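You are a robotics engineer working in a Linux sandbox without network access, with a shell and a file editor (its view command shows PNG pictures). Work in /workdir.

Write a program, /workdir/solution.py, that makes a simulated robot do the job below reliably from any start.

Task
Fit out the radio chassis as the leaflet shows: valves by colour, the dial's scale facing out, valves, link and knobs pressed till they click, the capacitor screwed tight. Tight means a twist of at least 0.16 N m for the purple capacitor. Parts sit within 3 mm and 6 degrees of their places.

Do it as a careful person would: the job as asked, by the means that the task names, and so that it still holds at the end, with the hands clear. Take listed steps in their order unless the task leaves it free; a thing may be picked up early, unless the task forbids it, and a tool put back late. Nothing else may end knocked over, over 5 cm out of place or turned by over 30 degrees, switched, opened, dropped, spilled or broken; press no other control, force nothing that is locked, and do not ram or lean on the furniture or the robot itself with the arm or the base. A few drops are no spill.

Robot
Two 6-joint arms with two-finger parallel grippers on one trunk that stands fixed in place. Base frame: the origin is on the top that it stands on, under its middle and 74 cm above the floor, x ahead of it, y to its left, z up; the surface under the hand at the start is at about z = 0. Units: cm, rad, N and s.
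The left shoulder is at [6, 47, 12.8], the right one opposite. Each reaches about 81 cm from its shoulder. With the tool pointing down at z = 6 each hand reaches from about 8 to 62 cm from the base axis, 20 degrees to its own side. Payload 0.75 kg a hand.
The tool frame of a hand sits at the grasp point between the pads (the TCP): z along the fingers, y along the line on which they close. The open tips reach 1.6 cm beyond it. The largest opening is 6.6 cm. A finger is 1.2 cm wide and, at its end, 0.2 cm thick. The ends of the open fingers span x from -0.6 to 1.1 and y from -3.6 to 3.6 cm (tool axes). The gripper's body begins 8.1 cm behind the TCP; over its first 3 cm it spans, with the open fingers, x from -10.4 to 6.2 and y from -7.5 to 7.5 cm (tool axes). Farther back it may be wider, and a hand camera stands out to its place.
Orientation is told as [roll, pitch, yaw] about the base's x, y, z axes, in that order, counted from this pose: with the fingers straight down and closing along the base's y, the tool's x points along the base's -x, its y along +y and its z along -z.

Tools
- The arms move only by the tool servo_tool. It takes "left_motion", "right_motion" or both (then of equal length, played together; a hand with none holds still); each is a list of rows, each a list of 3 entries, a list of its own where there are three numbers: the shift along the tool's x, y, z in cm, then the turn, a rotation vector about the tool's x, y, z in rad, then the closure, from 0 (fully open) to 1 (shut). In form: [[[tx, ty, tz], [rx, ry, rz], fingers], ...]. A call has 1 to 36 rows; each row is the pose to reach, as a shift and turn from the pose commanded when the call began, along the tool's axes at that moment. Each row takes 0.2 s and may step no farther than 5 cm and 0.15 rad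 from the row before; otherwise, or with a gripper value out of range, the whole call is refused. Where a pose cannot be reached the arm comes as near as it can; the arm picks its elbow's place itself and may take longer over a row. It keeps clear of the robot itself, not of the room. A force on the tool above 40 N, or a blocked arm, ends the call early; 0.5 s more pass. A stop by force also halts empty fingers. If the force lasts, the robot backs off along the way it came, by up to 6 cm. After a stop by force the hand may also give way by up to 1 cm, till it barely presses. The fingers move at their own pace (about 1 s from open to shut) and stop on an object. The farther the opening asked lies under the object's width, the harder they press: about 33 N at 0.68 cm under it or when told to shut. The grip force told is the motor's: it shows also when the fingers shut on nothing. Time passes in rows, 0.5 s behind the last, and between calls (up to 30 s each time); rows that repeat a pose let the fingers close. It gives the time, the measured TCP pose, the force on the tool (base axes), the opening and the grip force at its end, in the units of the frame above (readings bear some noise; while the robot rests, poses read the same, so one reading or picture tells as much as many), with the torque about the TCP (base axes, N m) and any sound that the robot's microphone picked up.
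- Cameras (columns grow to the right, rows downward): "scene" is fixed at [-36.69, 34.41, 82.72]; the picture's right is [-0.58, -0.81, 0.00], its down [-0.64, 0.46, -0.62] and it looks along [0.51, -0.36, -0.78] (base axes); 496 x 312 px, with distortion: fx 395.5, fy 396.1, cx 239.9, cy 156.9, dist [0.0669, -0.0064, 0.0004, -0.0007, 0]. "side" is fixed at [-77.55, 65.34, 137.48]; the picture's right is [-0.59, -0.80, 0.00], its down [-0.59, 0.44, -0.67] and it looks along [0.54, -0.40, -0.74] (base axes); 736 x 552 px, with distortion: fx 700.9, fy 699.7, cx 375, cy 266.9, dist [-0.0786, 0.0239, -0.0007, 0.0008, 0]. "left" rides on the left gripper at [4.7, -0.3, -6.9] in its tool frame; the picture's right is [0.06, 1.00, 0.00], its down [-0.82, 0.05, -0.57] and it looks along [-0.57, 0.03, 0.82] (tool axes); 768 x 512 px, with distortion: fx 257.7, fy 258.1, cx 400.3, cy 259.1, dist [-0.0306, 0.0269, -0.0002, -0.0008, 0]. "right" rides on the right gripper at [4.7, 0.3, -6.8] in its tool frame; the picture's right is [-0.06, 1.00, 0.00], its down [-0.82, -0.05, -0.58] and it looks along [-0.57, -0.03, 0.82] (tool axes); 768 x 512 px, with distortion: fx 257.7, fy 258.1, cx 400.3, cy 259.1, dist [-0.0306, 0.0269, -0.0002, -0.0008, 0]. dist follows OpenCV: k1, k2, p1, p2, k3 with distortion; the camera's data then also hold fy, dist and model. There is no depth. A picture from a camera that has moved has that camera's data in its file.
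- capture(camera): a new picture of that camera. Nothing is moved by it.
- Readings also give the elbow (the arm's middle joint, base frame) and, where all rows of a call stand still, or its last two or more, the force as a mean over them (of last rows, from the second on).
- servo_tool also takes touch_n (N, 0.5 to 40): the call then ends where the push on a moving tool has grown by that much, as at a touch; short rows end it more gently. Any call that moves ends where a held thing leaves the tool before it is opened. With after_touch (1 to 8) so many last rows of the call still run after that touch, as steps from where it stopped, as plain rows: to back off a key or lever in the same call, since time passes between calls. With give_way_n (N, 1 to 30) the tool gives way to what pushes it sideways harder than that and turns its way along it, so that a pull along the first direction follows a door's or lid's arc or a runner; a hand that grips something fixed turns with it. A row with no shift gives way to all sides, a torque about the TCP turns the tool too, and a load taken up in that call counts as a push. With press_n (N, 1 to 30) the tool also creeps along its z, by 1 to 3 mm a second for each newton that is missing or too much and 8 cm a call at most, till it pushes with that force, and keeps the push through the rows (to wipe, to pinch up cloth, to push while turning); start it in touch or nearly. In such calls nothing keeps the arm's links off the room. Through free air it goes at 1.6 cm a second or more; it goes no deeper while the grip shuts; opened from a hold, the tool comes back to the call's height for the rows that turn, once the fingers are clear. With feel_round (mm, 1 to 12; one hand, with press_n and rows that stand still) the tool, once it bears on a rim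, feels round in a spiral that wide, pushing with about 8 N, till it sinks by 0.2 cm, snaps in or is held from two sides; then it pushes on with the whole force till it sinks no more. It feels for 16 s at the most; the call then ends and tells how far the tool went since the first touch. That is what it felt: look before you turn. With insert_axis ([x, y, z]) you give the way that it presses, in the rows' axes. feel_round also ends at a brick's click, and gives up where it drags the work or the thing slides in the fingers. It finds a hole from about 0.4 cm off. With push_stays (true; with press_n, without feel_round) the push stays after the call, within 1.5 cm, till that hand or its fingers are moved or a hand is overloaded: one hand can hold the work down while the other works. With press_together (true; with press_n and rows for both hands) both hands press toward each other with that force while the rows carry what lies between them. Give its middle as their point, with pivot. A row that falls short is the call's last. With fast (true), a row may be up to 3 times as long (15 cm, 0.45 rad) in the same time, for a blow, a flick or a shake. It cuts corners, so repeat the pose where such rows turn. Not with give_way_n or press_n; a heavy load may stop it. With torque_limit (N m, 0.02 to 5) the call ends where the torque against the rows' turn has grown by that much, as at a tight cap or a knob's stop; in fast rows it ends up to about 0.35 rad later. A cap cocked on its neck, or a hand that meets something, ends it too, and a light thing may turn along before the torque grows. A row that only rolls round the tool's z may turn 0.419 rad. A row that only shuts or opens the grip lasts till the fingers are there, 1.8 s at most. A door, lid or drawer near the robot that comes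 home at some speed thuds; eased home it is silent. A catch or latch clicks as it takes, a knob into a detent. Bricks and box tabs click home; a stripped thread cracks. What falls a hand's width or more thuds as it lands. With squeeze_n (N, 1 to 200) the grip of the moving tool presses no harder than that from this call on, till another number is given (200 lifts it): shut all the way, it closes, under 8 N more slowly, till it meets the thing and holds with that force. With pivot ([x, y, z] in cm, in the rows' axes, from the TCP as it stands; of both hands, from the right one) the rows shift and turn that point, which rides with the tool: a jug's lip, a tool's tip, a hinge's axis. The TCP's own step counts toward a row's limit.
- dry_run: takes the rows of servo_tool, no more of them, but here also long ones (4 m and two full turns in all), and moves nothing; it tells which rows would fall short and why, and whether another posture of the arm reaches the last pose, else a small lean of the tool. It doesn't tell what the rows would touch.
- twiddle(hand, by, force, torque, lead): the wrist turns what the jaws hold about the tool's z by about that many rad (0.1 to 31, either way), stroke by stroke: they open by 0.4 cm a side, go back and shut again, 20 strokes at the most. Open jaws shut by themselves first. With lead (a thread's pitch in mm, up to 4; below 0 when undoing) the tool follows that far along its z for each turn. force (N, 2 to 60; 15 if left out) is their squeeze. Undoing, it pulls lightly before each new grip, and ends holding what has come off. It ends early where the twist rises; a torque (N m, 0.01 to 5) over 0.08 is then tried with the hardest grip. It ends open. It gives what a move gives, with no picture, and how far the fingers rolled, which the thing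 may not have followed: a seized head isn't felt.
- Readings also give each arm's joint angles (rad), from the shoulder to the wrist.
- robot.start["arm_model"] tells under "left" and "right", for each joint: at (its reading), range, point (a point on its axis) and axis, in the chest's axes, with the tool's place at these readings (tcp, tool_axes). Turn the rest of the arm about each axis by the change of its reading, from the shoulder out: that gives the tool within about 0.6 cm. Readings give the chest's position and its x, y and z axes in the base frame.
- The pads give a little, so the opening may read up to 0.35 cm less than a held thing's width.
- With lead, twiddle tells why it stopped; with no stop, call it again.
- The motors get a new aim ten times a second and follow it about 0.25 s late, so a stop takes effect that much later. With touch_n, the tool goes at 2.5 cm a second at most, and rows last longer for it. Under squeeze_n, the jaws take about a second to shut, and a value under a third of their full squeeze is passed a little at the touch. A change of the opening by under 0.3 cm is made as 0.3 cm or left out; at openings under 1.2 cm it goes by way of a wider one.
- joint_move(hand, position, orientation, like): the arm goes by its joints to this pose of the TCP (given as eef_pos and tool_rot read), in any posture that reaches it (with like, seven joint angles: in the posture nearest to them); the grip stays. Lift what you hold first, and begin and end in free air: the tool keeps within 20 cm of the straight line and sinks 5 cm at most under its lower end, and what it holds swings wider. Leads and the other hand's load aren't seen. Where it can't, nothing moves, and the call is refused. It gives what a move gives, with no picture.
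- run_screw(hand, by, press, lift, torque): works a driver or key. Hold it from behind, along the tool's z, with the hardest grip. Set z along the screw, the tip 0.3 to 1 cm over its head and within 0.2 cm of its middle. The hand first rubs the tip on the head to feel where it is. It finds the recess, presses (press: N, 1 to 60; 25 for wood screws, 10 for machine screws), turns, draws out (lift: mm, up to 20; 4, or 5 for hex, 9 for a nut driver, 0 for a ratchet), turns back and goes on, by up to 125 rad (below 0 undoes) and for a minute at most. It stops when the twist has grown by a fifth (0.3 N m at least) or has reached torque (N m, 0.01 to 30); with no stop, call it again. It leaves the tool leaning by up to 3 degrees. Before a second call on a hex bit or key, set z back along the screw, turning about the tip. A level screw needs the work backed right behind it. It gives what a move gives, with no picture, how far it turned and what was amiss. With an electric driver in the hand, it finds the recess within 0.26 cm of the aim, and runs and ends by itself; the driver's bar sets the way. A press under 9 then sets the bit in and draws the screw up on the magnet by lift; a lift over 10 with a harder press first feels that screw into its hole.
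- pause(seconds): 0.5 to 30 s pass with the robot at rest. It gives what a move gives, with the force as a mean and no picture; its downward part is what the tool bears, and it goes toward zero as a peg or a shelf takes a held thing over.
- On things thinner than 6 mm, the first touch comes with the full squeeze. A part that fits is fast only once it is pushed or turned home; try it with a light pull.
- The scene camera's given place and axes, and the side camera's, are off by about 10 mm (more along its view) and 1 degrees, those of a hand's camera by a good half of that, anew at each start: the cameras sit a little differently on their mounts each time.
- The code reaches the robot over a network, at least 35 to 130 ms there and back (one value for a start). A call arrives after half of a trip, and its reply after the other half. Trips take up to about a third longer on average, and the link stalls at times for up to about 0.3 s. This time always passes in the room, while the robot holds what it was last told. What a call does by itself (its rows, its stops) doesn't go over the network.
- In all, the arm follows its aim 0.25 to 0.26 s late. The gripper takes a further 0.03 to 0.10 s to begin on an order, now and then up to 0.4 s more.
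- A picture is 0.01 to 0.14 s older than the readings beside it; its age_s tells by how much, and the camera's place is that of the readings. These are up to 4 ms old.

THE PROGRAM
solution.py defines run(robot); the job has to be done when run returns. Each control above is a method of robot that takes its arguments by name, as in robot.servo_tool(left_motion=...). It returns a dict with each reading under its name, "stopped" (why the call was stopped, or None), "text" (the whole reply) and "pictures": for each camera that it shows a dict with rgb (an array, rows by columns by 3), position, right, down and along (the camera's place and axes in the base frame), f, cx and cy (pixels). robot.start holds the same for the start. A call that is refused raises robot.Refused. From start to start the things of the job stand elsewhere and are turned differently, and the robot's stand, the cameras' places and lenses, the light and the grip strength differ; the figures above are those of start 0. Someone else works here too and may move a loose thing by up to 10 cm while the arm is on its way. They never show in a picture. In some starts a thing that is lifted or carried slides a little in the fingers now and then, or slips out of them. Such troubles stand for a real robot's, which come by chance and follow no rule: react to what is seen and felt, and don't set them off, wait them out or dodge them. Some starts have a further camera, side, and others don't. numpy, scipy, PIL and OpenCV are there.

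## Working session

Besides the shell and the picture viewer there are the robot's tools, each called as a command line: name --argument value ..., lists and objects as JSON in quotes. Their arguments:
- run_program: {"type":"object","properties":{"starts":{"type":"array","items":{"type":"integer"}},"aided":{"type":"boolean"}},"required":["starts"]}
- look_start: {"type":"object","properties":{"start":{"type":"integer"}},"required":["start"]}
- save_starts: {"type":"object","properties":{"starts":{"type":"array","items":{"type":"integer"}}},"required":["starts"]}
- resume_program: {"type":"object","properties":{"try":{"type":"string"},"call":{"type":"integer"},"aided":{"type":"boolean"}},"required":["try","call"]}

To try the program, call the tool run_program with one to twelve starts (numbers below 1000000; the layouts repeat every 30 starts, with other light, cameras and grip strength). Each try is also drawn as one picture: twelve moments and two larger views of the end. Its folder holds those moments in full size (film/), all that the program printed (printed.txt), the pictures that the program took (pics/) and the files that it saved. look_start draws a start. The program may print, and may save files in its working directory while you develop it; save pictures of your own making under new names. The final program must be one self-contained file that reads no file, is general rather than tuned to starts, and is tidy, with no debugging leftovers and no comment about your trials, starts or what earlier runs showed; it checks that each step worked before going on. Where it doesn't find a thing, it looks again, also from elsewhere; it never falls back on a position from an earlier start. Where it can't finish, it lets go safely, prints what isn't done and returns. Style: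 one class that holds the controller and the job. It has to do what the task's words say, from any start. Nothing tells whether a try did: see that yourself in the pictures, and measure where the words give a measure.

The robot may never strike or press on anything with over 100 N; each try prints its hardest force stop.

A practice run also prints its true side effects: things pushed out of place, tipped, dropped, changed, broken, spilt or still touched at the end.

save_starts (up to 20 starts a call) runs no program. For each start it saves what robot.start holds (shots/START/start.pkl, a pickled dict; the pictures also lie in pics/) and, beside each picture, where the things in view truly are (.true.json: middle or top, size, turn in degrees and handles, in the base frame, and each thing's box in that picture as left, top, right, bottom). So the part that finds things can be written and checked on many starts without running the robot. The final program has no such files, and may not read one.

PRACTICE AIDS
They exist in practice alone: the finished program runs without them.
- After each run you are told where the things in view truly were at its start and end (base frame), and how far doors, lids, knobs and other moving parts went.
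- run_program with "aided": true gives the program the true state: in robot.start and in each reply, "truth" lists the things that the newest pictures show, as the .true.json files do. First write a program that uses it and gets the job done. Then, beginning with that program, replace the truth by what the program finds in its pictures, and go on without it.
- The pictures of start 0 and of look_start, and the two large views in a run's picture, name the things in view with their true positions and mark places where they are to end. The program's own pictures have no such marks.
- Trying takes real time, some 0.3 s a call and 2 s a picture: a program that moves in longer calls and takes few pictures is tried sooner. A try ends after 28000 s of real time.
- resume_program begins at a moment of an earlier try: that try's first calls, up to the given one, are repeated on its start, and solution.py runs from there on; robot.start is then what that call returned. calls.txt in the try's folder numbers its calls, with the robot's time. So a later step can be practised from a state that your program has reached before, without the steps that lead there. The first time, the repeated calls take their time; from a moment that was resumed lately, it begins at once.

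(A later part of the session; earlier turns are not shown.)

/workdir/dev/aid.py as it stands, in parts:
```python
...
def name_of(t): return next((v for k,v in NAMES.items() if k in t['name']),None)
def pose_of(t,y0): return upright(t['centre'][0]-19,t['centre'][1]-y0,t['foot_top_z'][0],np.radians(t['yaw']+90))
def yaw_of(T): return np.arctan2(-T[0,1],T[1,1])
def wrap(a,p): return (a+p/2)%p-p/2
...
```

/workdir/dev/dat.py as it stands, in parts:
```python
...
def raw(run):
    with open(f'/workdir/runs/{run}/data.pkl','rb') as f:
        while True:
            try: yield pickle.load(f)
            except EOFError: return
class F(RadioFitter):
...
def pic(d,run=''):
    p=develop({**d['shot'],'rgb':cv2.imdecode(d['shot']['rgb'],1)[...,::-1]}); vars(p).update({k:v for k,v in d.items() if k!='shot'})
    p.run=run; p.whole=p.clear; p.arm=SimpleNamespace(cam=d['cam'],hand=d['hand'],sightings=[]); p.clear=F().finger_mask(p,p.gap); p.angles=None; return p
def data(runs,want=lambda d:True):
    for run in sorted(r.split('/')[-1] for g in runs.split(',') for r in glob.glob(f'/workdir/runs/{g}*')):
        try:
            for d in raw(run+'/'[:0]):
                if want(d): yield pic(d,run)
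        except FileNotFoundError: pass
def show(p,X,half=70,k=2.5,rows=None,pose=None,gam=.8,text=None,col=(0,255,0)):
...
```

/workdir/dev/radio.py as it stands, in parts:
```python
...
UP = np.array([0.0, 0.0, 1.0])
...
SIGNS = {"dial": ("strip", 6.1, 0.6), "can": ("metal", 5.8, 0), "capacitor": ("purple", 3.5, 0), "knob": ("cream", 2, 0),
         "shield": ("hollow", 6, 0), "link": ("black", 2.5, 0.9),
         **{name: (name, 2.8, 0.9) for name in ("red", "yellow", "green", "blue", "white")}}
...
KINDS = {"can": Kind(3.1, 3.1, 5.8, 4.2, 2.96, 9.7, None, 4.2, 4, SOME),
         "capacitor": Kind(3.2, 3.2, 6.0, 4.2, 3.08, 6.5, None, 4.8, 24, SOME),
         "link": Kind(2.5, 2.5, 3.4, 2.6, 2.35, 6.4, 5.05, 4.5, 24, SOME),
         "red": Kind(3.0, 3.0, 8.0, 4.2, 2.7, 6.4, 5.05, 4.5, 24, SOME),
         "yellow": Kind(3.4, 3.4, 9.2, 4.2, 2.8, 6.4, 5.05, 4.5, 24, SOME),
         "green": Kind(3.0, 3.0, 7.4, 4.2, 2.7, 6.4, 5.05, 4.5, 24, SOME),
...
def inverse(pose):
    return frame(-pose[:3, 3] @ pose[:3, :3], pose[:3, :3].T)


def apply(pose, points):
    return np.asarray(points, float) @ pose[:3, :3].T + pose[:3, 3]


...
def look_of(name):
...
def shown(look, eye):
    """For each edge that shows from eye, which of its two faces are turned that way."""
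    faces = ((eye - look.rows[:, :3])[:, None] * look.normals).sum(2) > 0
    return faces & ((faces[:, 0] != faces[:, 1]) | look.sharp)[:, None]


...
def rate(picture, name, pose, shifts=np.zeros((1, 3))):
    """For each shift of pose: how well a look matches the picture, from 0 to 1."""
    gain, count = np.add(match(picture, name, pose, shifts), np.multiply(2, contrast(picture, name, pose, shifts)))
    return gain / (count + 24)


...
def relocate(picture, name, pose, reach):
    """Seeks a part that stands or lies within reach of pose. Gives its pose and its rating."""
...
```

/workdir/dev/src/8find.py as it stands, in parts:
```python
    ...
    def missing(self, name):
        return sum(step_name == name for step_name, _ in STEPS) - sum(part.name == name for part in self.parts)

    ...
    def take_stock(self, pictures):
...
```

```bash
cd /workdir/dev; cat src/9job.py aid.py solution_log.py build.py ed.py
```

```text
    # ---- handling parts

    def checked(self, reply):
        if reply["stopped"]:
            raise Trouble(reply["stopped"])

    def take(self, plan):
        """Looks at the part from close by, comes down round it, looks again, grips it and lifts it."""
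        arm, part, kind = plan.arm, plan.part, KINDS[plan.part.name]
        self.grip(arm, kind.width + PLAY)
        self.travel(arm, shifted(plan.pick @ plan.grasp, plan.lift * UP))
        for _ in range(4):
            pose, rating = relocate(self.snap(arm), part.name, plan.pick, 1.2)
            if rating < SEEN:
                raise self.lose(part)
            miss = np.linalg.norm((pose - plan.pick)[:2, 3])
            part.pose = plan.pick = pose
            if miss < 0.4:
                break
            self.checked(self.move(arm, shifted(pose @ plan.grasp, plan.lift * UP)))
        goal = plan.pick @ plan.grasp
        self.checked(self.move(arm, shifted(goal, plan.lift * UP), shifted(goal, 0.2 * UP), stride=1, touch_n=22))
        self.settle(arm, goal, 0.1)
        if np.linalg.norm((self.where(arm) - goal)[:3, 3]) > 0.6:
            raise Trouble(f"the hand does not get down to the {part.name}")
        pose, rating = relocate(self.snap(arm), part.name, plan.pick, 0.45)
        if rating > 0.2:
            part.pose = plan.pick = pose
        self.settle(arm, plan.pick @ plan.grasp, 0.1)
        held = inverse(self.where(arm)) @ plan.pick
        self.grip(arm, 0, squeeze_n=200)
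        if abs(self.gap(arm) - kind.gap) > (0.2 if part.name == "dial" else 0.5):
            raise self.lose(part)
        held[1, 3] = 0
        arm.part, arm.held, arm.taken = part, held, held
        self.checked(self.move(arm, shifted(self.where(arm), 2 * UP), stride=0.5))
        self.checked(self.move(arm, shifted(plan.pick @ plan.grasp, plan.lift * UP)))
        self.sight_held(self.snap(arm))

    def carrying(self, arm, foot, height):
        """The tool's pose that has the held part upright over foot, at a height."""
        return shifted(foot, (height - foot[2, 3]) * UP) @ inverse(arm.held)

    def align(self, arm, foot, height):
        """Brings the held part over foot, going by what the camera shows of the part and the chassis."""
        for look in range(4):
            picture = self.snap(arm)
            self.refer(picture)
            self.sight_held(picture)
            miss = np.linalg.norm((self.where(arm) @ arm.held - foot)[:2, 3])
            self.settle(arm, self.carrying(arm, foot, height), 0.05)
            if look and miss < 0.15:
                return

    def foot_height(self, arm):
        return (self.where(arm) @ arm.held)[2, 3]

    def sink(self, arm, foot, height):
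        """Lowers the held part in short steps. Tells whether it got down without being caught."""
        start = self.foot_height(arm)
        for level in np.linspace(start, height, int(abs(start - height) / 1.1) + 2)[1:]:
            self.checked(self.move(arm, self.carrying(arm, foot, level), stride=0.3, free=False))
            if self.foot_height(arm) > level + 0.35:
                return False
        return True

    def press(self, arm, foot, force):
        pose = self.carrying(arm, foot, self.foot_height(arm))
        return self.push(arm, pose, force, (pose @ arm.held)[:3, 3])

    def seat(self, arm, foot, plan, firmly):
        """Lowers the held part onto foot and presses it home, but not hard while it seems to stand on a rim."""
        spring, self.clicked = plan.final and KINDS[plan.part.name].spring, False
        self.align(arm, foot, plan.hover)
        if not self.sink(arm, foot, spring or foot[2, 3] + 0.2):
            return False
        for force in (8, 13, 17, 21, 25, 29) if spring else ():
            above = self.foot_height(arm) - foot[2, 3]
            amiss = force > 13 and (above < -0.3 or above > 0.68 and not firmly)
            if self.clicked or amiss or self.press(arm, foot, force)["stopped"]:
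                break
        self.press(arm, foot, 4)
        return self.clicked if spring else self.foot_height(arm) < foot[2, 3] + 0.45

    def slot_in(self, arm, foot, plan):
        """Lets the dial's near end into its post first and draws it up to that post's back, then levels it."""
        near = np.sign(self.shoulder(arm)[1] - foot[1, 3])
        loose, snug, level = (foot @ frame((0, near * shift, 0), spin((-tilt * near, 0, 0)))
                              for shift, tilt in ((-0.35, 0.16), (0.25, 0.16), (0.27, 0)))

        def corners_under(height):
            self.sight_held(self.snap(arm))
            return apply(self.where(arm) @ arm.held, [(0, -6, 0), (0, 6, 0)])[:, 2].max() < height

        self.align(arm, loose, plan.hover)
        if not self.sink(arm, loose, 6.9):
            return False
        self.settle(arm, self.carrying(arm, snug, 6.9), 0.1, 2)
        self.checked(self.move(arm, self.carrying(arm, level, 5.8), stride=0.2, free=False))
        if not corners_under(6.7):
            return False
        self.checked(self.move(arm, self.carrying(arm, foot, 5.3), self.carrying(arm, foot, 4.4), stride=0.2, free=False))
        for force in (8, 4):
            self.press(arm, foot, force)
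        return corners_under(5.2)

    def roll(self, arm, angles, end, force=0, **options):
        """Turns the wrist alone, with the other joints at angles and pressing down with force."""
        turns = np.linspace(self.joints(arm)[5], end, int(abs(end - self.joints(arm)[5]) / 0.14) + 2)[1:]
        if not force:
            return self.play(arm, [np.r_[angles[:5], turn] for turn in turns])
        load = self.load(arm, angles, -force * UP, np.array([*STUD, DECK]))
        aim = angles + load + np.clip(load / 0.003, -1, 1) * self.slack(arm, angles)[0]
        return self.command(arm, [np.r_[aim[:5], turn] for turn in turns], **options)

    def screw(self, arm):
        """Runs the capacitor down with a light grip, then tightens it in small steps with the hardest."""
        kind, here = KINDS["capacitor"], self.where(arm)
        angles = self.angles_for(arm, tool((*STUD, here[2, 3]), heading(here)), self.joints(arm))
        clockwise = -np.sign(self.forward(arm, angles)[1][5, 5])

        def regrip(turn, squeeze):
            self.rest(arm)
            self.grip(arm, kind.width + PLAY)
            self.roll(arm, angles, turn)
            self.settle(arm, self.true_pose(arm, np.r_[angles[:5], turn]))
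            self.grip(arm, 0, squeeze_n=squeeze)
            if abs(self.gap(arm) - kind.gap) > 0.4:
                raise Lost("the capacitor is not in the fingers")

        for _ in range(9):
            if self.roll(arm, angles, 2.8 * clockwise, 4, torque_limit=0.1)["stopped"]:
                regrip(-0.5 * clockwise, 200)
                twists = []
                while len(twists) < 16 and max(twists, default=0) < 0.36:
                    reply = self.command(arm, [self.joints(arm) + arm.lead + (0, 0, 0, 0, 0, 0.03 * clockwise)])
                    twists.append(reply[arm.hand + "_moment"][2])
                if max(twists) >= 0.36 or np.mean(twists[-4:]) > 0.24:
                    self.rest(arm)
                    return
            regrip(-2.8 * clockwise, 10)
        raise Trouble("the capacitor does not tighten")

    def release(self, arm, foot):
        """Opens the fingers and rises clear of the part, which stays at foot."""
        part, kind = arm.part, KINDS[arm.part.name]
        self.grip(arm, kind.width + PLAY)
        part.pose, arm.part = foot, None
        self.rise(arm, kind.height - kind.hold + 3)

    def rise(self, arm, by):
        here = self.where(arm)
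        self.move(arm, shifted(here, min(by, self.headroom(arm, here) + 1) * UP), stride=1)

    def put(self, plan):
        """Brings the held part to its seat, feeling round for the way in if it is caught."""
        arm, part, watcher = plan.arm, plan.part, self.other(plan.arm)
        if part.name == "dial":
            self.watch(watcher)
        self.travel(arm, self.carrying(arm, plan.seat, plan.hover + 0.6))
        for attempt, shift in enumerate([0, 0, *(0.25 * np.exp(2.4j * np.arange(5)))]):
            foot = shifted(plan.seat, (shift.real, shift.imag, 0))
            if self.slot_in(arm, foot, plan) if part.name == "dial" else self.seat(arm, foot, plan, attempt % 3 == 1):
                break
            self.checked(self.move(arm, shifted(self.where(arm), (plan.hover - self.foot_height(arm)) * UP), stride=0.5))
        else:
            raise Trouble(f"the {part.name} does not go in")
        rest = plan.seat
        if part.name == "capacitor" and plan.final:
            self.screw(arm)
            rest = shifted(rest, -0.4 * UP)
        self.release(arm, rest)
        part.fitted = (plan.final and self.is_home(watcher if watcher.post == "watching" else arm, part)
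                       and (self.clicked or not KINDS[part.name].spring))

    def let_go(self, plan):
        """Frees a hand after trouble: what it still holds is set down where it came from."""
        arm = plan.arm
        if arm.part is not None and self.gap(arm) > 0.6 * KINDS[arm.part.name].gap and arm.closure == 1:
            self.travel(arm, self.carrying(arm, plan.pick, plan.pick[2, 3] + plan.lift))
            self.sink(arm, plan.pick, plan.pick[2, 3])
            self.release(arm, plan.pick)
        else:
            if arm.part is not None:
                self.lose(arm.part)
            arm.part = None
            self.grip(arm, KINDS[plan.part.name].width + PLAY)
            self.rise(arm, 5)

    # ---- the job

    def fit(self, name, place):
        """Puts a part of a kind into its place, trying again after trouble."""
        troubles = []
        while len(troubles) < 6:
            plan = None
            try:
                plan = self.choose(name, upright(*place, KINDS[name].seat))
                self.take(plan)
                self.put(plan)
                if plan.part.fitted:
                    return
                if plan.final:
                    raise Trouble(f"the {name} is not home")
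            except Trouble as trouble:
                troubles.append(trouble)
                if plan is not None:
                    plan.arm.setbacks.append(self.where(plan.arm))
                    self.let_go(plan)
                self.look_around(name, plan, len(troubles))
        raise troubles[-1]

    def work(self):
        steps = list(STEPS)
        try:
            self.get_ready()
            while steps:
                self.fit(*steps[0])
                del steps[0]
        except (Trouble, self.robot.Refused) as trouble:
            print(f"Stopped: {trouble}. Not fitted: {', '.join(name for name, _ in steps)}.")
        else:
            print("The chassis is fitted out.")
        for arm in self.arms.values():
            with contextlib.suppress(Trouble, self.robot.Refused):
                self.park(arm)


def run(robot):
    RadioFitter(robot).work()
"""development harness: logs everything; the truth can stand in for perception"""
import sys,time,traceback; sys.path.insert(0,'/workdir/dev')
from radio import *; import radio; from rec import say; import pickle
NAMES={'coil can':'can','capacitor':'capacitor','link':'link','shield':'shield','dial plate':'dial','knob':'knob',**{c+' radio':c for c in VALVES}}
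def name_of(t): return next((v for k,v in NAMES.items() if k in t['name']),None)
def pose_of(t,y0): return upright(t['centre'][0]-19,t['centre'][1]-y0,t['foot_top_z'][0],np.radians(t['yaw']+90))
def yaw_of(T): return np.arctan2(-T[0,1],T[1,1])
def wrap(a,p): return (a+p/2)%p-p/2
class Log(RadioFitter):
    def __init__(s,robot):
        s.n=0; s.truth=robot.start.get('truth',[]); s.shot=None; s.t=0; super().__init__(robot)
    @property
    def y0(s): return round(-s.base[1,3]/5)*5
    def call(s,name,**k):
        rep=super().call(name,**k); s.n+=1; s.t=rep.get('time',s.t)
        if name=='capture': s.truth=rep.get('truth',[]); s.shot=rep['pictures'][k['camera']]
        elif name!='dry_run':
            if rep.get('stopped'): say('   STOP',s.n,rep['stopped'][:150])
            if rep.get('heard'): say('   HEARD',s.n,rep['heard'])
        return rep
    def snap(s,arm):
        p=super().snap(arm); p.truth=s.truth; p.n=s.n; p.shot=s.shot; return p
    def keep(s,p,tag,**k):
        d=dict(tag=tag,n=p.n,shot={**p.shot,'rgb':cv2.imencode('.png',p.shot['rgb'][...,::-1])[1]},pose=p.pose,cam=s.camera(p.arm),gap=p.gap,hand=p.arm.hand,truth=p.truth,y0=s.y0,base=s.base,
               parts=[(q.name,q.pose,q.fitted) for q in s.parts],local=p.arm.local,held=p.arm.held if p.arm.part else None,holding=p.arm.part and p.arm.part.name,fixtures={k:tuple(f) for k,f in s.fixtures.items()},**k)
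        with open('data.pkl','ab') as f: pickle.dump(d,f)
    def true(s,name,at,truth=None):
        c=[t for t in (s.truth if truth is None else truth) if name_of(t)==name]
        return min(c,key=lambda t:np.linalg.norm((pose_of(t,s.y0)-at)[:3,3])) if c else None
    def survey(s,arm,*a,**k):
        P=super().survey(arm,*a,**k)
        for p in P: s.keep(p,'survey')
        return P
    def choose(s,name,seat):
        t=time.process_time(); p=super().choose(name,seat)
        say(f"PLAN {name} {'' if p.final else 'relay '}{p.arm.hand} lean {np.arcsin(-p.grasp[2,0]):.2f} yaw {np.degrees(yaw_of(p.pick@p.grasp)):.0f}/{np.degrees(yaw_of(p.seat@p.grasp)):.0f} cost {p.cost:.1f} from",p.pick[:3,3],f'call {s.n} t {s.t:.0f} cpu {time.process_time()-t:.1f}/{time.process_time():.0f}'); return p
    def refer(s,p):
        g=p.pose; ok=super().refer(p); T=s.where(p.arm)
        say('   refer',ok and f'{p.fit.hits} {p.fit.share:.2f}','shift',(p.pose@inverse(g)@T-T)[:3,3],'rot',six(p.pose@inverse(g))[3:]*57); return ok
    def seat(s,arm,foot,*a):
        ok=super().seat(arm,foot,*a); say('   seat',ok,(s.where(arm)@arm.held-foot)[:3,3],'force',s.state[arm.hand+'_contact_force']); return ok
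    def press(s,arm,foot,force):
        r=super().press(arm,foot,force); say('      press',force,(s.where(arm)@arm.held-foot)[:3,3],s.state[arm.hand+'_contact_force']); return r
    def screw(s,arm):
        s.twists=[]; super().screw(arm); say('   twists',s.twists[-22:])
    def command(s,arm,aims,**o):
        r=super().command(arm,aims,**o)
        if hasattr(s,'twists'): s.twists.append(r[arm.hand+'_moment'][2])
        return r
    def sink(s,arm,foot,h):
        ok=super().sink(arm,foot,h); say('      sink',ok,'to',round(h,2),'off',(s.where(arm)@arm.held-foot)[:2,3],'z',round(s.foot_height(arm),2)); return ok
    def slot_in(s,arm,foot,plan):
        ok=super().slot_in(arm,foot,plan); say('      slot',ok,(s.where(arm)@arm.held-foot)[:3,3],s.state[arm.hand+'_contact_force']); return ok
    def sight_dial(s,p,pose,pivot):
        real=radio.locate
        def spy(v,name,g,*a):
            q,r=real(v,name,g,*a)
            if v is not p: s.keep(v,'watch',name='dial',guess=g,pivot=pivot)
            t=s.true('dial',q); C=t and np.array([*(np.array(t['centre'][:2])-(19,s.y0)),np.mean(t['foot_top_z'])])-apply(q,2.75*UP)
            say('      own' if v is p else '      watch',f'{r:.2f}','shift',(q-g)[:3,3],'tilt',np.degrees(np.arcsin(q[2,1])).round(1),'true-est',C,t and t['tilt']); return q,r
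        radio.locate=spy
        try: return super().sight_dial(p,pose,pivot)
        finally: radio.locate=real
    def fit(s,name,place):
        for a in s.arms.values(): a.picture.shot=None
        if s.skip: s.skip-=1; return
        A={h:{k:v for k,v in vars(a).items() if k not in('picture','sightings')} for h,a in s.arms.items()}
        with open('state.pkl','ab') as f: pickle.dump((s.n,s.step,dict(arms=A,base=s.base,parts=s.parts,fixtures={k:tuple(f) for k,f in s.fixtures.items()})),f)
        say('STEP',s.step,name,'call',s.n); s.step+=1
        if s.step<=s.last: super().fit(name,place)
    skip=step=0; last=99; resume=None
    def get_ready(s):
        if not s.resume: return super().get_ready()
        with open(f'/workdir/runs/{s.resume[0]}/state.pkl','rb') as f:
            while True:
                n,step,d=pickle.load(f)
                if n>=s.resume[1]: break
        s.n=n; s.skip=s.step=step; s.base=d['base']; s.parts=d['parts']; s.fixtures={k:Solid(*x) for k,x in d['fixtures'].items()}
        for h,a in d['arms'].items(): a.setdefault('post','parked' if a.get('parked') else None); s.arms[h]=SimpleNamespace(**a,sightings=[])
        for a in s.arms.values(): s.snap(a)
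    def new_arm(s,hand): return None if s.resume else super().new_arm(hand)
    def let_go(s,plan):
        say('TROUBLE',s.n,repr(sys.exc_info()[1]),'gap',s.gap(plan.arm)); super().let_go(plan)
    def work(s):
        try: super().work()
        except Exception: say(traceback.format_exc()); raise
        say('END t',s.t,'calls',s.n,'cpu',time.process_time(),'fitted',sum(p.fitted for p in s.parts))
    def diff(s,name,pose,truth=None,T=None):
        t=s.true(name,pose,truth)
        if t is None: return ''
        q=pose_of(t,s.y0); d=(q-pose)[:3,3]; k=KINDS[name]
        return f"true-est {d if T is None else d@T[:3,:3]}"+(f" dyaw {np.degrees(wrap(yaw_of(q)-yaw_of(pose),2*np.pi/k.turns)):.1f}" if k.turns<5 else '')+f" tilt {t['tilt']}"
    def take_stock(s,pictures):
        old=list(s.parts); t=time.process_time(); super().take_stock(pictures); T=[t for p in pictures for t in p.truth]
        for p in s.parts:
            if not any(p is q for q in old): say('   found',p.name,p.pose[:3,3],s.diff(p.name,p.pose,T))
        say('STOCK missing',[n for n in SIGNS if s.missing(n)],list(s.fixtures),'cpu',round(time.process_time()-t,1))
    def take(s,plan):
        real=radio.relocate
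        def spy(p,name,pose,reach):
            q,r=real(p,name,pose,reach); s.keep(p,'close' if reach>1 else 'low',name=name,guess=pose)
            say('   look',p.n,reach,f'{r:.2f}','shift',(q-pose)[:3,3],s.diff(name,q)); return q,r
        radio.relocate=spy
        try: super().take(plan)
        finally: radio.relocate=real
    def sight_held(s,p):
        arm=p.arm; T=s.where(arm); now=T@arm.held; over=hasattr(p,'fit'); name=arm.part.name
        s.keep(p,'over' if over else 'held',name=name,guess=now); super().sight_held(p); new=T@arm.held
        say('   held',p.n,'over' if over else 'free',f'{rate(p,name,new)[0]:.2f}','shift',(new-now)[:3,3],'lean',np.degrees(six(T@arm.held@inverse(T@arm.taken))[3:]@T[:3,:3]).round(1),s.diff(name,new),'gap',s.gap(arm))
    def is_home(s,arm,part):
        g=part.pose; ok=super().is_home(arm,part); p=arm.picture; s.keep(p,'home',name=part.name,guess=g)
        say('   HOME',part.name,ok,f'{rate(p,part.name,part.pose)[0]:.2f}',(part.pose-g)[:3,3],s.diff(part.name,g)); return ok
    def look_around(s,name,plan,count):
        say('LOOK',name,count,repr(sys.exc_info()[1])); super().look_around(name,plan,count)
import sys; sys.path.insert(0,'/workdir/dev')
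from aid import *
def run(robot): Log(robot).work()
import glob
open('/workdir/dev/radio.py','w').write(''.join(open(f).read() for f in sorted(glob.glob('/workdir/dev/src/*.py'))))
import subprocess
def sub(f,a,b,n=1):
    import glob; f=glob.glob(f'/workdir/dev/src/{f}*')[0]
    s=open(f).read(); assert s.count(a)>=1,(f,a); assert n==0 or s.count(a)==n,(s.count(a),a); open(f,'w').write(s.replace(a,b))
def cut(f,a,b,new=''):
    import glob; f=glob.glob(f'/workdir/dev/src/{f}*')[0]
    s=open(f).read(); i=s.index(a); j=s.index(b,i+1) if b else len(s); open(f,'w').write(s[:i]+new+s[j:])
import atexit; atexit.register(lambda:subprocess.run(['python','/workdir/dev/build.py']))
```

```bash
cd /workdir/runs; ls | tr '\n' ' '; echo; grep -H "TROUBLE\|^END" 01[5-8]*/say.txt | cut -c1-170
```

```text
003_start3 004_start0 005_start0 005_start1 005_start2 006_start0 006_start2 007_start0 007_start21 007_start23 007_start25 007_start3 007_start5 008_start0 009_start0 010_start0 011_start0 012_start1 013_start13 014_start2 014_start3 015_start10 015_start13 015_start16 015_start19 015_start23 015_start27 015_start3 015_start4 015_start7 015_start8 016_start30 016_start31 016_start35 016_start36 016_start39 016_start41 016_start42 016_start44 016_start45 016_start47 017_start60 017_start62 018_start19 018_start33 018_start41 018_start45 018_start50 018_start51 018_start53 018_start55 018_start59 018_start62 
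015_start10/say.txt:TROUBLE 468 Lost('moved') gap 5.21
015_start10/say.txt:END t 857.5 calls 647 cpu 24.416744539 fitted 14
015_start13/say.txt:TROUBLE 156 Trouble('stopped in row 1 (right hand): the held thing left the tool; the commanded pose is now the measured one') gap 0.0
015_start13/say.txt:END t 290.1 calls 195 cpu 10.078844998 fitted 2
015_start16/say.txt:TROUBLE 387 Lost('moved') gap 5.18
015_start16/say.txt:END t 778.9 calls 563 cpu 22.994034697 fitted 14
015_start19/say.txt:TROUBLE 566 Lost('the knob is not in the fingers') gap 0.0
015_start19/say.txt:TROUBLE 607 Lost('the knob is not in the fingers') gap 0.0
015_start19/say.txt:TROUBLE 648 Lost('the knob is not in the fingers') gap 0.0
015_start19/say.txt:TROUBLE 689 Lost('the knob is not in the fingers') gap 0.0
015_start19/say.txt:TROUBLE 730 Lost('the knob is not in the fingers') gap 0.0
015_start19/say.txt:TROUBLE 771 Lost('the knob is not in the fingers') gap 0.0
015_start19/say.txt:END t 949.7 calls 780 cpu 28.821281726 fitted 13
015_start23/say.txt:TROUBLE 44 Lost('moved') gap 4.51
015_start23/say.txt:END t 888.2 calls 647 cpu 26.253141115 fitted 14
015_start27/say.txt:END t 804.0 calls 547 cpu 22.943156171 fitted 14
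015_start3/say.txt:END t 857.7 calls 607 cpu 23.642383366 fitted 14
015_start4/say.txt:TROUBLE 140 Lost('moved') gap 4.47
015_start4/say.txt:END t 839.2 calls 582 cpu 22.580974014 fitted 14
015_start7/say.txt:END t 824.6 calls 609 cpu 24.326685159 fitted 14
015_start8/say.txt:END t 812.0 calls 573 cpu 21.144280501 fitted 14
016_start30/say.txt:TROUBLE 501 Lost('the knob is not in the fingers') gap 0.0
016_start30/say.txt:TROUBLE 508 Lost('the knob is not where it was') gap 4.29
016_start30/say.txt:END t 881.4 calls 624 cpu 64.644314816 fitted 14
016_start31/say.txt:TROUBLE 609 Trouble('the dial does not go in') gap 0.29
016_start31/say.txt:TROUBLE 743 Lost('the knob is not where it was') gap 4.34
016_start31/say.txt:END t 1041.0 calls 784 cpu 66.797391817 fitted 14
016_start35/say.txt:TROUBLE 119 Lost('the can is not where it was') gap 4.48
016_start35/say.txt:END t 924.6 calls 628 cpu 65.924146001 fitted 14
016_start36/say.txt:END t 836.3 calls 570 cpu 60.957635579 fitted 14
016_start39/say.txt:END t 821.9 calls 562 cpu 61.62775775 fitted 14
016_start41/say.txt:END t 457.6 calls 273 cpu 44.33465571 fitted 4
016_start42/say.txt:END t 824.1 calls 573 cpu 60.217779537 fitted 14
016_start44/say.txt:END t 984.2 calls 705 cpu 64.324843011 fitted 14
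016_start45/say.txt:TROUBLE 654 Trouble('the dial does not go in') gap 0.3
016_start45/say.txt:TROUBLE 781 Trouble('the dial does not go in') gap 0.3
016_start45/say.txt:TROUBLE 927 Trouble('the dial does not go in') gap 0.3
016_start45/say.txt:END t 1486.4 calls 1181 cpu 77.926879989 fitted 14
016_start47/say.txt:END t 838.0 calls 585 cpu 60.660653356 fitted 14
018_start19/say.txt:TROUBLE 364 Lost('the white is not where it was') gap 4.81
018_start19/say.txt:TROUBLE 518 Lost('the knob is not where it was') gap 4.29
018_start19/say.txt:TROUBLE 619 Trouble('the hand does not get down to the knob') gap 4.35
018_start19/say.txt:END t 892.3 calls 669 cpu 68.460171624 fitted 14
018_start33/say.txt:TROUBLE 660 Trouble('the dial does not go in') gap 0.27
018_start33/say.txt:TROUBLE 844 Trouble('the knob does not go in') gap 2.75
018_start33/say.txt:TROUBLE 1012 Trouble('the knob does not go in') gap 2.75
018_start33/say.txt:TROUBLE 1163 Trouble('the knob does not go in') gap 2.62
018_start33/say.txt:TROUBLE 1305 Trouble('the knob does not go in') gap 2.59
018_start33/say.txt:TROUBLE 1432 Trouble('the knob does not go in') gap 2.78
018_start33/say.txt:TROUBLE 1608 Trouble('the knob does not go in') gap 2.67
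018_start33/say.txt:END t 1843.8 calls 1618 cpu 95.030448011 fitted 11
018_start41/say.txt:END t 873.8 calls 611 cpu 60.247216929 fitted 14
018_start45/say.txt:END t 972.6 calls 657 cpu 62.647776522 fitted 14
018_start50/say.txt:TROUBLE 575 Trouble('the dial does not go in') gap 0.29
018_start50/say.txt:TROUBLE 586 Lost('the dial is not where it was') gap 1.8
018_start50/say.txt:TROUBLE 609 Lost('the dial is not where it was') gap 0.0
018_start50/say.txt:TROUBLE 631 Lost('the dial is not where it was') gap 0.0
018_start50/say.txt:TROUBLE 653 Lost('the dial is not where it was') gap 0.0
018_start50/say.txt:TROUBLE 676 Lost('the dial is not where it was') gap 0.0
018_start50/say.txt:END t 942.0 calls 687 cpu 89.746002236 fitted 10
018_start51/say.txt:END t 959.7 calls 724 cpu 61.054469391 fitted 14
018_start53/say.txt:END t 980.4 calls 749 cpu 64.414838402 fitted 14
018_start55/say.txt:END t 865.5 calls 605 cpu 59.250593196 fitted 14
018_start59/say.txt:TROUBLE 113 Lost('the can is not where it was') gap 4.48
018_start59/say.txt:END t 387.0 calls 294 cpu 53.246736383 fitted 2
018_start62/say.txt:END t 826.9 calls 572 cpu 60.052711728 fitted 14
```

```bash
cd /workdir/dev; cat lo4.py sk.py dat.py rf.py
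```

```text
"""replays sight_held / is_home / relocate for logged pictures"""
from dat import *
kinds,tags,runs=sys.argv[1].split(','),sys.argv[2].split(','),sys.argv[3]
class G(F):
    def where(s,arm): return arm.T
    def gap(s,arm): return arm.g
    def snap(s,arm): return arm.p
    def refer(s,p): pass
s=G(); R={}
for p in data(runs,lambda d:d.get('name') in kinds and d['tag'] in tags):
    a=p.arm; a.T=p.pose@inverse(p.cam); a.g=p.gap; a.p=p; t0=time.time() if 0 else 0
    c=[t for t in p.truth if name_of(t)==p.name]
    if not c: continue
    t=min(c,key=lambda t:np.linalg.norm((pose_of(t,p.y0)-p.guess)[:3,3])); C=np.array(t['centre'])-(19,p.y0,0); C[2]=np.mean(t['foot_top_z']); h=KINDS[p.name].height; x=''
    if p.tag in('held','over','slot'):
        a.part=SimpleNamespace(name=p.name); a.held=a.taken=inverse(a.T)@p.guess; s.sight_held(p); q=a.T@a.held
    elif p.tag=='home': part=SimpleNamespace(name=p.name,pose=p.guess); x=s.is_home(a,part); q=part.pose
    else: q,_=relocate(p,p.name,p.guess,1.2 if p.tag=='close' else .45)
    d=(C-apply(q,h/2*UP))@spin((0,0,heading(a.T))); r=rate(p,p.name,q)[0]; tilt=np.degrees(np.arccos(min(q[2,2],1)))
    R.setdefault((p.name,p.tag),[]).append([*d,tilt-t['tilt'],r])
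    if len(sys.argv)>4 and (abs(d).max()>float(sys.argv[4]) or r<.2): print(p.run,p.n,p.name,p.tag,d,round(tilt,1),t['tilt'],round(r,2),x)
for k,v in R.items(): v=np.array(v); print(k,len(v),'med',np.median(v,0),'mad',1.5*np.median(abs(v-np.median(v,0)),0),'max',abs(v).max(0)[:4],'min',v[:,4].min().round(2))
"""candidate merits in stock-taking"""
from dat import *
import multiprocessing as mp
def one(run):
    P=[pic(d) for d in raw(run) if d['tag']=='survey' and d['n']<50]; y0=P[0].y0; T=[t for p in P for t in p.truth]; out=[]
    s=F(); s.base=P[-1].base; s.parts=[]; s.fixtures={}; s.arms={1:1,-1:-1}; s.shoulder=lambda a:apply(s.base,(6,47*a,12.8)); s.seek_leaflet(P)
    for name in SIGNS:
        paint, height, foot = SIGNS[name]
        yaws = {"can": np.arange(6) * np.pi / 12, "dial": np.arange(96) * np.pi / 48}.get(name, [0]); good=[];bad=[]
        for score, pose in search(P, name, [upright(0, 0, foot, yaw) for yaw in yaws], (paint, height), 0.33, s.area((-4, 45), (-56, 56))):
            views = [p for p in P if in_view(p, name, pose) > 0.7]
            if score > 0.1 and views and s.vacant(name, pose):
                rs=[relocate(p, name, pose, 1.2) for p in views]; q,r=max(rs,key=lambda e:e[1])
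                d=min([np.linalg.norm((pose_of(t,y0)-q)[:2,3]) for t in T if name_of(t)==name],default=99)
                (good if d<1.3 else bad).append((round(float(score),2),round(float(r),2),round(float(np.median([e[1] for e in rs])),2),len(views),q))
        out.append((name,good,bad))
        for g in good: s.parts.append(SimpleNamespace(name=name,pose=shifted(g[4],(foot-g[4][2,3])*UP)))
    return run,out
if __name__=='__main__':
    runs=sorted(r.split('/')[-1] for g in sys.argv[1].split(',') for r in glob.glob(f'/workdir/runs/{g}*'))
    with mp.Pool(2) as pool:
        for run,out in pool.imap(one,runs):
            for name,good,bad in out:
                g=min([x[0]+x[1] for x in good],default=0); b=max(bad,key=lambda x:x[0]+x[1],default=(0,0,0,0,np.eye(4)))
                if g-b[0]-b[1]<.25 or g<.65: print(run,name,[x[:4] for x in good],'| bad',b[:4],b[4][:2,3])
import sys,glob,pickle; sys.path.insert(0,'/workdir/dev')
from radio import *; import radio; from aid import name_of,pose_of,yaw_of,wrap; from mont import mont
np.set_printoptions(suppress=True,precision=2,linewidth=200)
def raw(run):
    with open(f'/workdir/runs/{run}/data.pkl','rb') as f:
        while True:
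            try: yield pickle.load(f)
            except EOFError: return
class F(RadioFitter):
    def __init__(s): pass
    def camera(s,arm): return arm.cam
def pic(d,run=''):
    p=develop({**d['shot'],'rgb':cv2.imdecode(d['shot']['rgb'],1)[...,::-1]}); vars(p).update({k:v for k,v in d.items() if k!='shot'})
    p.run=run; p.whole=p.clear; p.arm=SimpleNamespace(cam=d['cam'],hand=d['hand'],sightings=[]); p.clear=F().finger_mask(p,p.gap); p.angles=None; return p
def data(runs,want=lambda d:True):
    for run in sorted(r.split('/')[-1] for g in runs.split(',') for r in glob.glob(f'/workdir/runs/{g}*')):
        try:
            for d in raw(run+'/'[:0]):
                if want(d): yield pic(d,run)
        except FileNotFoundError: pass
def show(p,X,half=70,k=2.5,rows=None,pose=None,gam=.8,text=None,col=(0,255,0)):
    u=pixels(p,apply(inverse(p.pose),X)); M=np.array([[-k,0,k*(half+u[0])],[0,-k,k*(half+u[1])]])
    o=cv2.warpAffine(p.rgb,M,(int(2*half*k),)*2,flags=cv2.INTER_CUBIC); o=np.ascontiguousarray((255*(np.clip(o,0,255)/255)**gam).astype(np.uint8)[...,::-1])
    if rows is not None:
        for q in pixels(p,apply(inverse(p.pose)@(np.eye(4) if pose is None else pose),rows[:,:3])):
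            x,y=(M@[*q,1]).round().astype(int)
            if 0<=x<o.shape[1]-1 and 0<=y<o.shape[0]-1: o[y:y+(1+(k>1.6)),x:x+(1+(k>1.6))]=col
    if text: cv2.putText(o,text,(3,13),0,0.45,(0,255,255),1)
    return o
"""re-refer logged 'over' pictures, then sight the held part; error in chassis axes"""
from dat import *
import os
for k,v in eval(os.environ.get('P','{}')).items(): setattr(radio,k,v)
class G(F):
    def where(s,arm): return arm.p.pose@inverse(arm.cam)
    def gap(s,arm): return arm.g
s=G(); R={}; cnt={}
for p in data(sys.argv[1],lambda d:d['tag']=='over' and d['name'] in sys.argv[2].split(',')):
    cnt[p.run,p.name]=cnt.get((p.run,p.name),0)+1
    if cnt[p.run,p.name]>6 or p.run=='018_start33' and p.n>640: continue
    c=[t for t in p.truth if name_of(t)==p.name]
    if not c: continue
    t=min(c,key=lambda t:np.linalg.norm((pose_of(t,p.y0)-p.guess)[:3,3])); C=np.array(t['centre'])-(19,p.y0,0); C[2]=np.mean(t['foot_top_z'])
    if p.name=='dial' and t['tilt']>1: continue
    a=p.arm; a.p=p; a.g=p.gap; a.local=np.eye(4); s.parts=[SimpleNamespace(name=n,pose=q) for n,q,f in p.parts]
    a.part=min((q for q in s.parts if q.name==p.name),key=lambda q:q.pose[2,3]); a.held=a.taken=inverse(s.where(a))@p.guess
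    ok=s.refer(p); T=s.where(a)
    if p.name=='dial': g=T@a.held; a.held=inverse(T)@upright(g[0,3],C[1],C[2]-2.75,heading(g))
    s.sight_held(p); q=T@a.held; d=C-apply(q,KINDS[p.name].height/2*UP); dy=np.degrees(wrap(np.radians(t['yaw']+90)-yaw_of(q),np.pi/2)) if KINDS[p.name].turns<5 else 0
    R.setdefault(p.name,[]).append([*d,dy,ok,rate(p,p.name,q)[0]])
    if len(sys.argv)>3: print(p.run,p.n,d,round(dy,1),ok,ok and p.fit.hits,round(rate(p,p.name,q)[0],2))
for k,v in R.items(): v=np.array(v); print(k,len(v),'mean',v.mean(0),'std',v.std(0)[:4],'max',abs(v).max(0)[:4])
```

```bash
cd /workdir/dev; (time python lo4.py dial close,low 016,018 0.35) 2>&1 | tail -40; (time python sk.py 018) 2>&1 | tail -30
```

```text
016_start39 429 dial low [ 0.36 -0.08 -0.29] 0.0 0 0.45 
016_start44 452 dial low [-0.08 -0.24 -0.35] 0.0 0 0.31 
016_start45 670 dial low [ 1.12 -0.25 -0.43] 0.0 0 0.39 
016_start45 794 dial close [ 2.64 -0.12  0.32] 0.0 7 0.44 
016_start45 797 dial low [ 1.6  -0.18  0.06] 0.0 7 0.31 
016_start45 940 dial close [ 1.72 -0.07  0.29] 0.0 7 0.44 
016_start45 942 dial close [ 0.4  -0.14  0.04] 0.0 7 0.44 
016_start45 946 dial close [ 0.4  -0.17  0.02] 0.0 7 0.47 
016_start45 953 dial low [ 1.83 -0.23 -0.13] 0.0 7 0.33 
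018_start33 505 dial close [ 0.98 -0.23  0.01] 0.1 0 0.54 
018_start33 672 dial close [ 1.73 -0.33  0.42] 0.0 7 0.44 
018_start33 674 dial close [-0.37 -0.33  0.16] 8.1 7 0.55 
018_start33 678 dial low [-0.42 -0.43 -0.06] 8.0 7 0.34 
018_start41 463 dial low [-0.07 -0.03 -0.38] 0.1 0 0.43 
018_start50 458 dial low [-0.01 -0.06 -0.42] 0.1 0 0.38 
018_start50 586 dial close [ 1.82  2.92 -1.23] 0.2 90 0.27 
018_start50 602 dial close [ 2.73  2.34 -1.05] 0.1 90 0.35 
018_start50 604 dial close [ 2.77  2.48 -1.05] 0.1 90 0.4 
018_start50 607 dial low [ 0.9   2.49 -1.04] 0.1 90 0.22 
018_start50 624 dial close [ 3.07  2.48 -1.18] 0.1 90 0.43 
018_start50 626 dial close [ 0.92  2.48 -1.34] 0.1 90 0.39 
018_start50 629 dial low [ 0.31  2.5  -1.36] 0.2 90 0.31 
018_start50 646 dial close [ 1.13  2.42 -1.16] 0.1 90 0.3 
018_start50 648 dial close [ 0.91  2.5  -1.33] 0.1 90 0.41 
018_start50 651 dial low [ 0.33  2.49 -1.38] 0.2 90 0.29 
018_start50 668 dial close [ 2.52  2.32 -1.03] 0.1 90 0.34 
018_start50 670 dial close [ 2.65  2.48 -0.69] 0.2 90 0.39 
018_start50 673 dial low [ 1.46  2.42 -0.42] 0.4 90 0.06 
018_start53 536 dial close [-0.07  0.42 -0.1 ] 0.2 0 0.3 
018_start53 538 dial close [-0.05  0.37 -0.18] 0.0 0 0.42 
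018_start62 451 dial low [-0.07 -0.13 -0.35] 0.2 0 0.28 
('dial', 'close') 39 med [ 0.   -0.04 -0.02  0.    0.43] mad [0.22 0.15 0.12 0.23 0.06] max [ 3.07  2.92  1.34 89.95] min 0.27
('dial', 'low') 27 med [-0.01 -0.08 -0.25  0.    0.38] mad [0.11 0.08 0.19 0.08 0.07] max [ 1.83  2.5   1.38 89.86] min 0.06

real	0m14.838s
user	0m14.752s
sys	0m0.417s
018_start19 dial [(0.39, 0.44, 0.43, 4), (0.25, 0.42, 0.34, 4)] | bad (0.23, 0.33, 0.28, 4) [ -0.74 -31.98]
018_start19 white [(0.41, 0.43, 0.35, 3)] | bad (0.31, 0.42, 0.42, 1) [-16.41 -20.98]
018_start33 dial [(0.33, 0.45, 0.39, 4), (0.22, 0.27, 0.18, 3)] | bad (0.19, 0.36, 0.23, 4) [ -3.36 -34.43]
018_start33 capacitor [(0.63, 0.59, 0.56, 3), (0.15, 0.55, 0.51, 3)] | bad (0.24, 0.34, 0.3, 4) [ 9.89 27.43]
018_start33 white [(0.48, 0.42, 0.42, 1)] | bad (0.37, 0.5, 0.36, 2) [ -9.69 -37.79]
018_start41 dial [(0.34, 0.42, 0.35, 4), (0.18, 0.37, 0.29, 4)] | bad (0.22, 0.33, 0.32, 3) [ -2.16 -30.9 ]
018_start41 capacitor [(0.66, 0.59, 0.59, 3), (0.13, 0.59, 0.59, 3)] | bad (0.25, 0.38, 0.38, 3) [ 6.69 28.47]
018_start41 yellow [(0.49, 0.38, 0.38, 2)] | bad (0.12, 0.51, 0.51, 1) [-14.25 -25.12]
018_start41 white [(0.52, 0.45, 0.42, 4)] | bad (0.87, 0.15, 0.15, 1) [ 21.93 -11.78]
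018_start45 dial [(0.31, 0.46, 0.37, 3), (0.25, 0.2, 0.18, 3)] | bad (0.18, 0.34, 0.32, 4) [ -0.86 -27.64]
018_start45 shield [(0.22, 0.41, 0.41, 1)] | bad (0, 0, 0, 0) [0. 0.]
018_start50 dial [(0.34, 0.44, 0.4, 4), (0.24, 0.41, 0.33, 4)] | bad (0.25, 0.36, 0.32, 3) [ -0.61 -34.98]
018_start51 dial [(0.3, 0.42, 0.37, 4)] | bad (0.19, 0.38, 0.36, 3) [ -2.92 -26.92]
018_start53 dial [(0.3, 0.42, 0.28, 3), (0.23, 0.23, 0.21, 2)] | bad (0.16, 0.36, 0.23, 4) [  1.66 -29.32]
018_start55 dial [(0.35, 0.45, 0.42, 4), (0.24, 0.37, 0.27, 3), (0.22, 0.45, 0.34, 4)] | bad (0.2, 0.17, 0.12, 2) [ -0.95 -35.94]
018_start59 dial [(0.34, 0.48, 0.43, 4)] | bad (0.21, 0.39, 0.33, 4) [ -2.06 -30.11]
018_start62 dial [(0.3, 0.49, 0.43, 4), (0.22, 0.35, 0.33, 4), (0.2, 0.37, 0.27, 4)] | bad (0.16, 0.2, 0.19, 4) [ -0.   -31.93]

real	2m13.764s
user	4m20.852s
sys	0m0.556s
```

```bash
cd /workdir/dev; cat > sk2.py <<'E'
"""seek on logged surveys, as the program does it"""
from dat import *
import multiprocessing as mp
def one(run):
    try: P=[pic(d) for d in raw(run) if d['tag']=='survey' and d['n']<50]
    except FileNotFoundError: return run,''
    y0=P[0].y0; T=[t for p in P for t in p.truth]; out=''
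    s=F(); s.base=P[-1].base; s.parts=[]; s.fixtures={}; s.arms={1:1,-1:-1}; s.shoulder=lambda a:apply(s.base,(6,47*a,12.8)); s.take_stock(P)
    for q in s.parts:
        c=[t for t in T if name_of(t)==q.name]
        t=min(c,key=lambda t:np.linalg.norm((pose_of(t,y0)-q.pose)[:2,3])); g=pose_of(t,y0); d=np.linalg.norm((g-q.pose)[:2,3])
        dy=np.degrees(wrap(yaw_of(g)-yaw_of(q.pose),2*np.pi/KINDS[q.name].turns))
        if d>0.8 or q.name=='dial' or q.name=='can' and abs(dy)>6: out+=f' {q.name} {d:.2f} {dy:.0f};'
    return run,out+f' missing {[n for n in SIGNS if s.missing(n)]}'
if __name__=='__main__':
    runs=sorted(r.split('/')[-1] for g in sys.argv[1].split(',') for r in glob.glob(f'/workdir/runs/{g}*'))
    with mp.Pool(2) as pool:
        for run,out in pool.imap(one,runs): print(run,out)
E
time python sk2.py 016,018
```

```text
016_start30  dial 0.25 1; missing []
016_start31  dial 0.65 -0; missing []
016_start35  dial 0.74 -0; missing []
016_start36  dial 0.13 0; missing []
016_start39  dial 0.18 -0; missing []
016_start41  dial 0.06 -0; missing []
016_start42  dial 0.03 -0; missing []
016_start44  dial 1.27 -0; missing []
016_start45  dial 0.12 -0; missing []
016_start47  dial 0.05 -0; missing []
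018_start19  dial 0.06 0; missing []
018_start33  dial 1.20 0; missing []
018_start41  dial 0.08 -0; missing []
018_start45  dial 0.18 -0; missing []
018_start50  dial 0.17 0; missing []
018_start51  dial 0.11 -0; missing []
018_start53  dial 1.11 3; missing []
018_start55  dial 1.17 -0; missing []
018_start59  dial 0.12 -0; missing []
018_start62  dial 0.20 -0; missing []
real	4m25.244s
user	8m42.356s
sys	0m1.576s
```

```bash
cd /workdir/dev; grep -n -A12 "PLAN dial" ../runs/018_start33/say.txt | head -20; cat > x2.py <<'E'
from dat import *
ims=[]
for p in data('018_start33',lambda d:d.get('name')=='dial' and d['tag'] in('close','low') and d['n']<520):
    t=[t for t in p.truth if name_of(t)=='dial'][0]; g=pose_of(t,p.y0)
    q,r=relocate(p,'dial',p.guess,1.2 if p.tag=='close' else .45); L=look_of('dial')
    print(p.n,p.tag,r,(inverse(g)@p.guess)[:3,3],(inverse(g)@q)[:3,3],rate(p,'dial',g))
    rows=L.rows[shown(L,(inverse(q)@p.pose)[:3,3]).any(1)]
    ims.append(show(p,apply(q,3*UP),half=160,k=2,rows=rows,pose=q,text=f'{p.n} {r:.2f}'))
cv2.imwrite('/tmp/a.png',np.hstack(ims))
E
python x2.py
```

```text
220:PLAN dial right lean 0.55 yaw 77/90 cost 3.8 from [ -2.9  -32.64   0.6 ] call 502 t 748 cpu 0.2/55
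221-   look 505 1.2 0.57 shift [-0.22  0.1   0.11] true-est [ 0.22 -0.06 -0.11] dyaw -0.0 tilt 0
222-   look 508 0.45 0.26 shift [-0.21 -0.75  0.18] true-est [ 0.43  0.69 -0.29] dyaw 0.0 tilt 0
223-   held 514 free 0.18 shift [ 0.05  0.01 -0.1 ] lean [-0.1  0.  -0.1] true-est [ 0.39  0.78 -0.23] dyaw -0.0 tilt 0 gap 0.27
224-   refer 27 0.59 shift [-0.04 -0.15  0.04] rot [0.04 0.06 0.01]
225-   held 516 over 0.25 shift [-0.02  0.91  0.3 ] lean [-0.5  7.8 -0.7] true-est [ 0.02 -0.08 -0.63] dyaw -0.5 tilt 0 gap 0.27
226-   refer 42 0.82 shift [ 0.06 -0.08  0.03] rot [ 0.01 -0.04  0.06]
227-   held 519 over 0.31 shift [-0.02  0.04 -0.32] lean [0.  7.5 0. ] true-est [ 0.11 -0.33 -1.13] dyaw 0.1 tilt 8 gap 0.27
228-      sink True to 6.9 off [-0.08 -0.02] z 6.8
229-      press 8 [-0.05 -0.02  1.33] [-0.6, 7.5, 11.7]
230-      press 4 [-0.08 -0.04  1.32] [0.1, 5.7, 7.8]
231-      slot False [-0.08 -0.04  1.32] ([12.4, 17.8, 8.2], [4.2, 12.1], 12)
232-   refer 44 0.83 shift [ 0.02 -0.02 -0.09] rot [0.02 0.08 0.13]
--
289:PLAN dial right lean 0.55 yaw 77/90 cost 3.8 from [ -3.33 -33.29   0.89] call 669 t 902 cpu 0.1/63
290-   look 672 1.2 0.52 shift [0.29 1.58 0.31] true-est [ 0.14 -0.7  -0.6 ] dyaw -0.7 tilt 7
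291-   look 674 1.2 0.54 shift [-0.07 -0.17  0.12] true-est [ 0.21 -0.52 -0.72] dyaw -0.5 tilt 7
292-   look 678 0.45 0.27 shift [-0.32 -0.86  0.04] true-est [ 0.54  0.33 -0.76] dyaw -0.5 tilt 7
293-   held 683 free 0.17 shift [0. 0. 0.] lean [0. 0. 0.] true-est [ 0.42  0.41 -0.79] dyaw 0.6 tilt 8 gap 0.27
294-   refer False shift [ 0.  0. -0.] rot [0. 0. 0.]
505 close 0.536202507561417 [ 0.01 -0.04  0.  ] [-0.23 -0.98 -0.01] [0.]
508 low 0.3663018306096395 [-0.23  0.01  0.11] [-0.26 -0.02  0.12] [-0.1]
```

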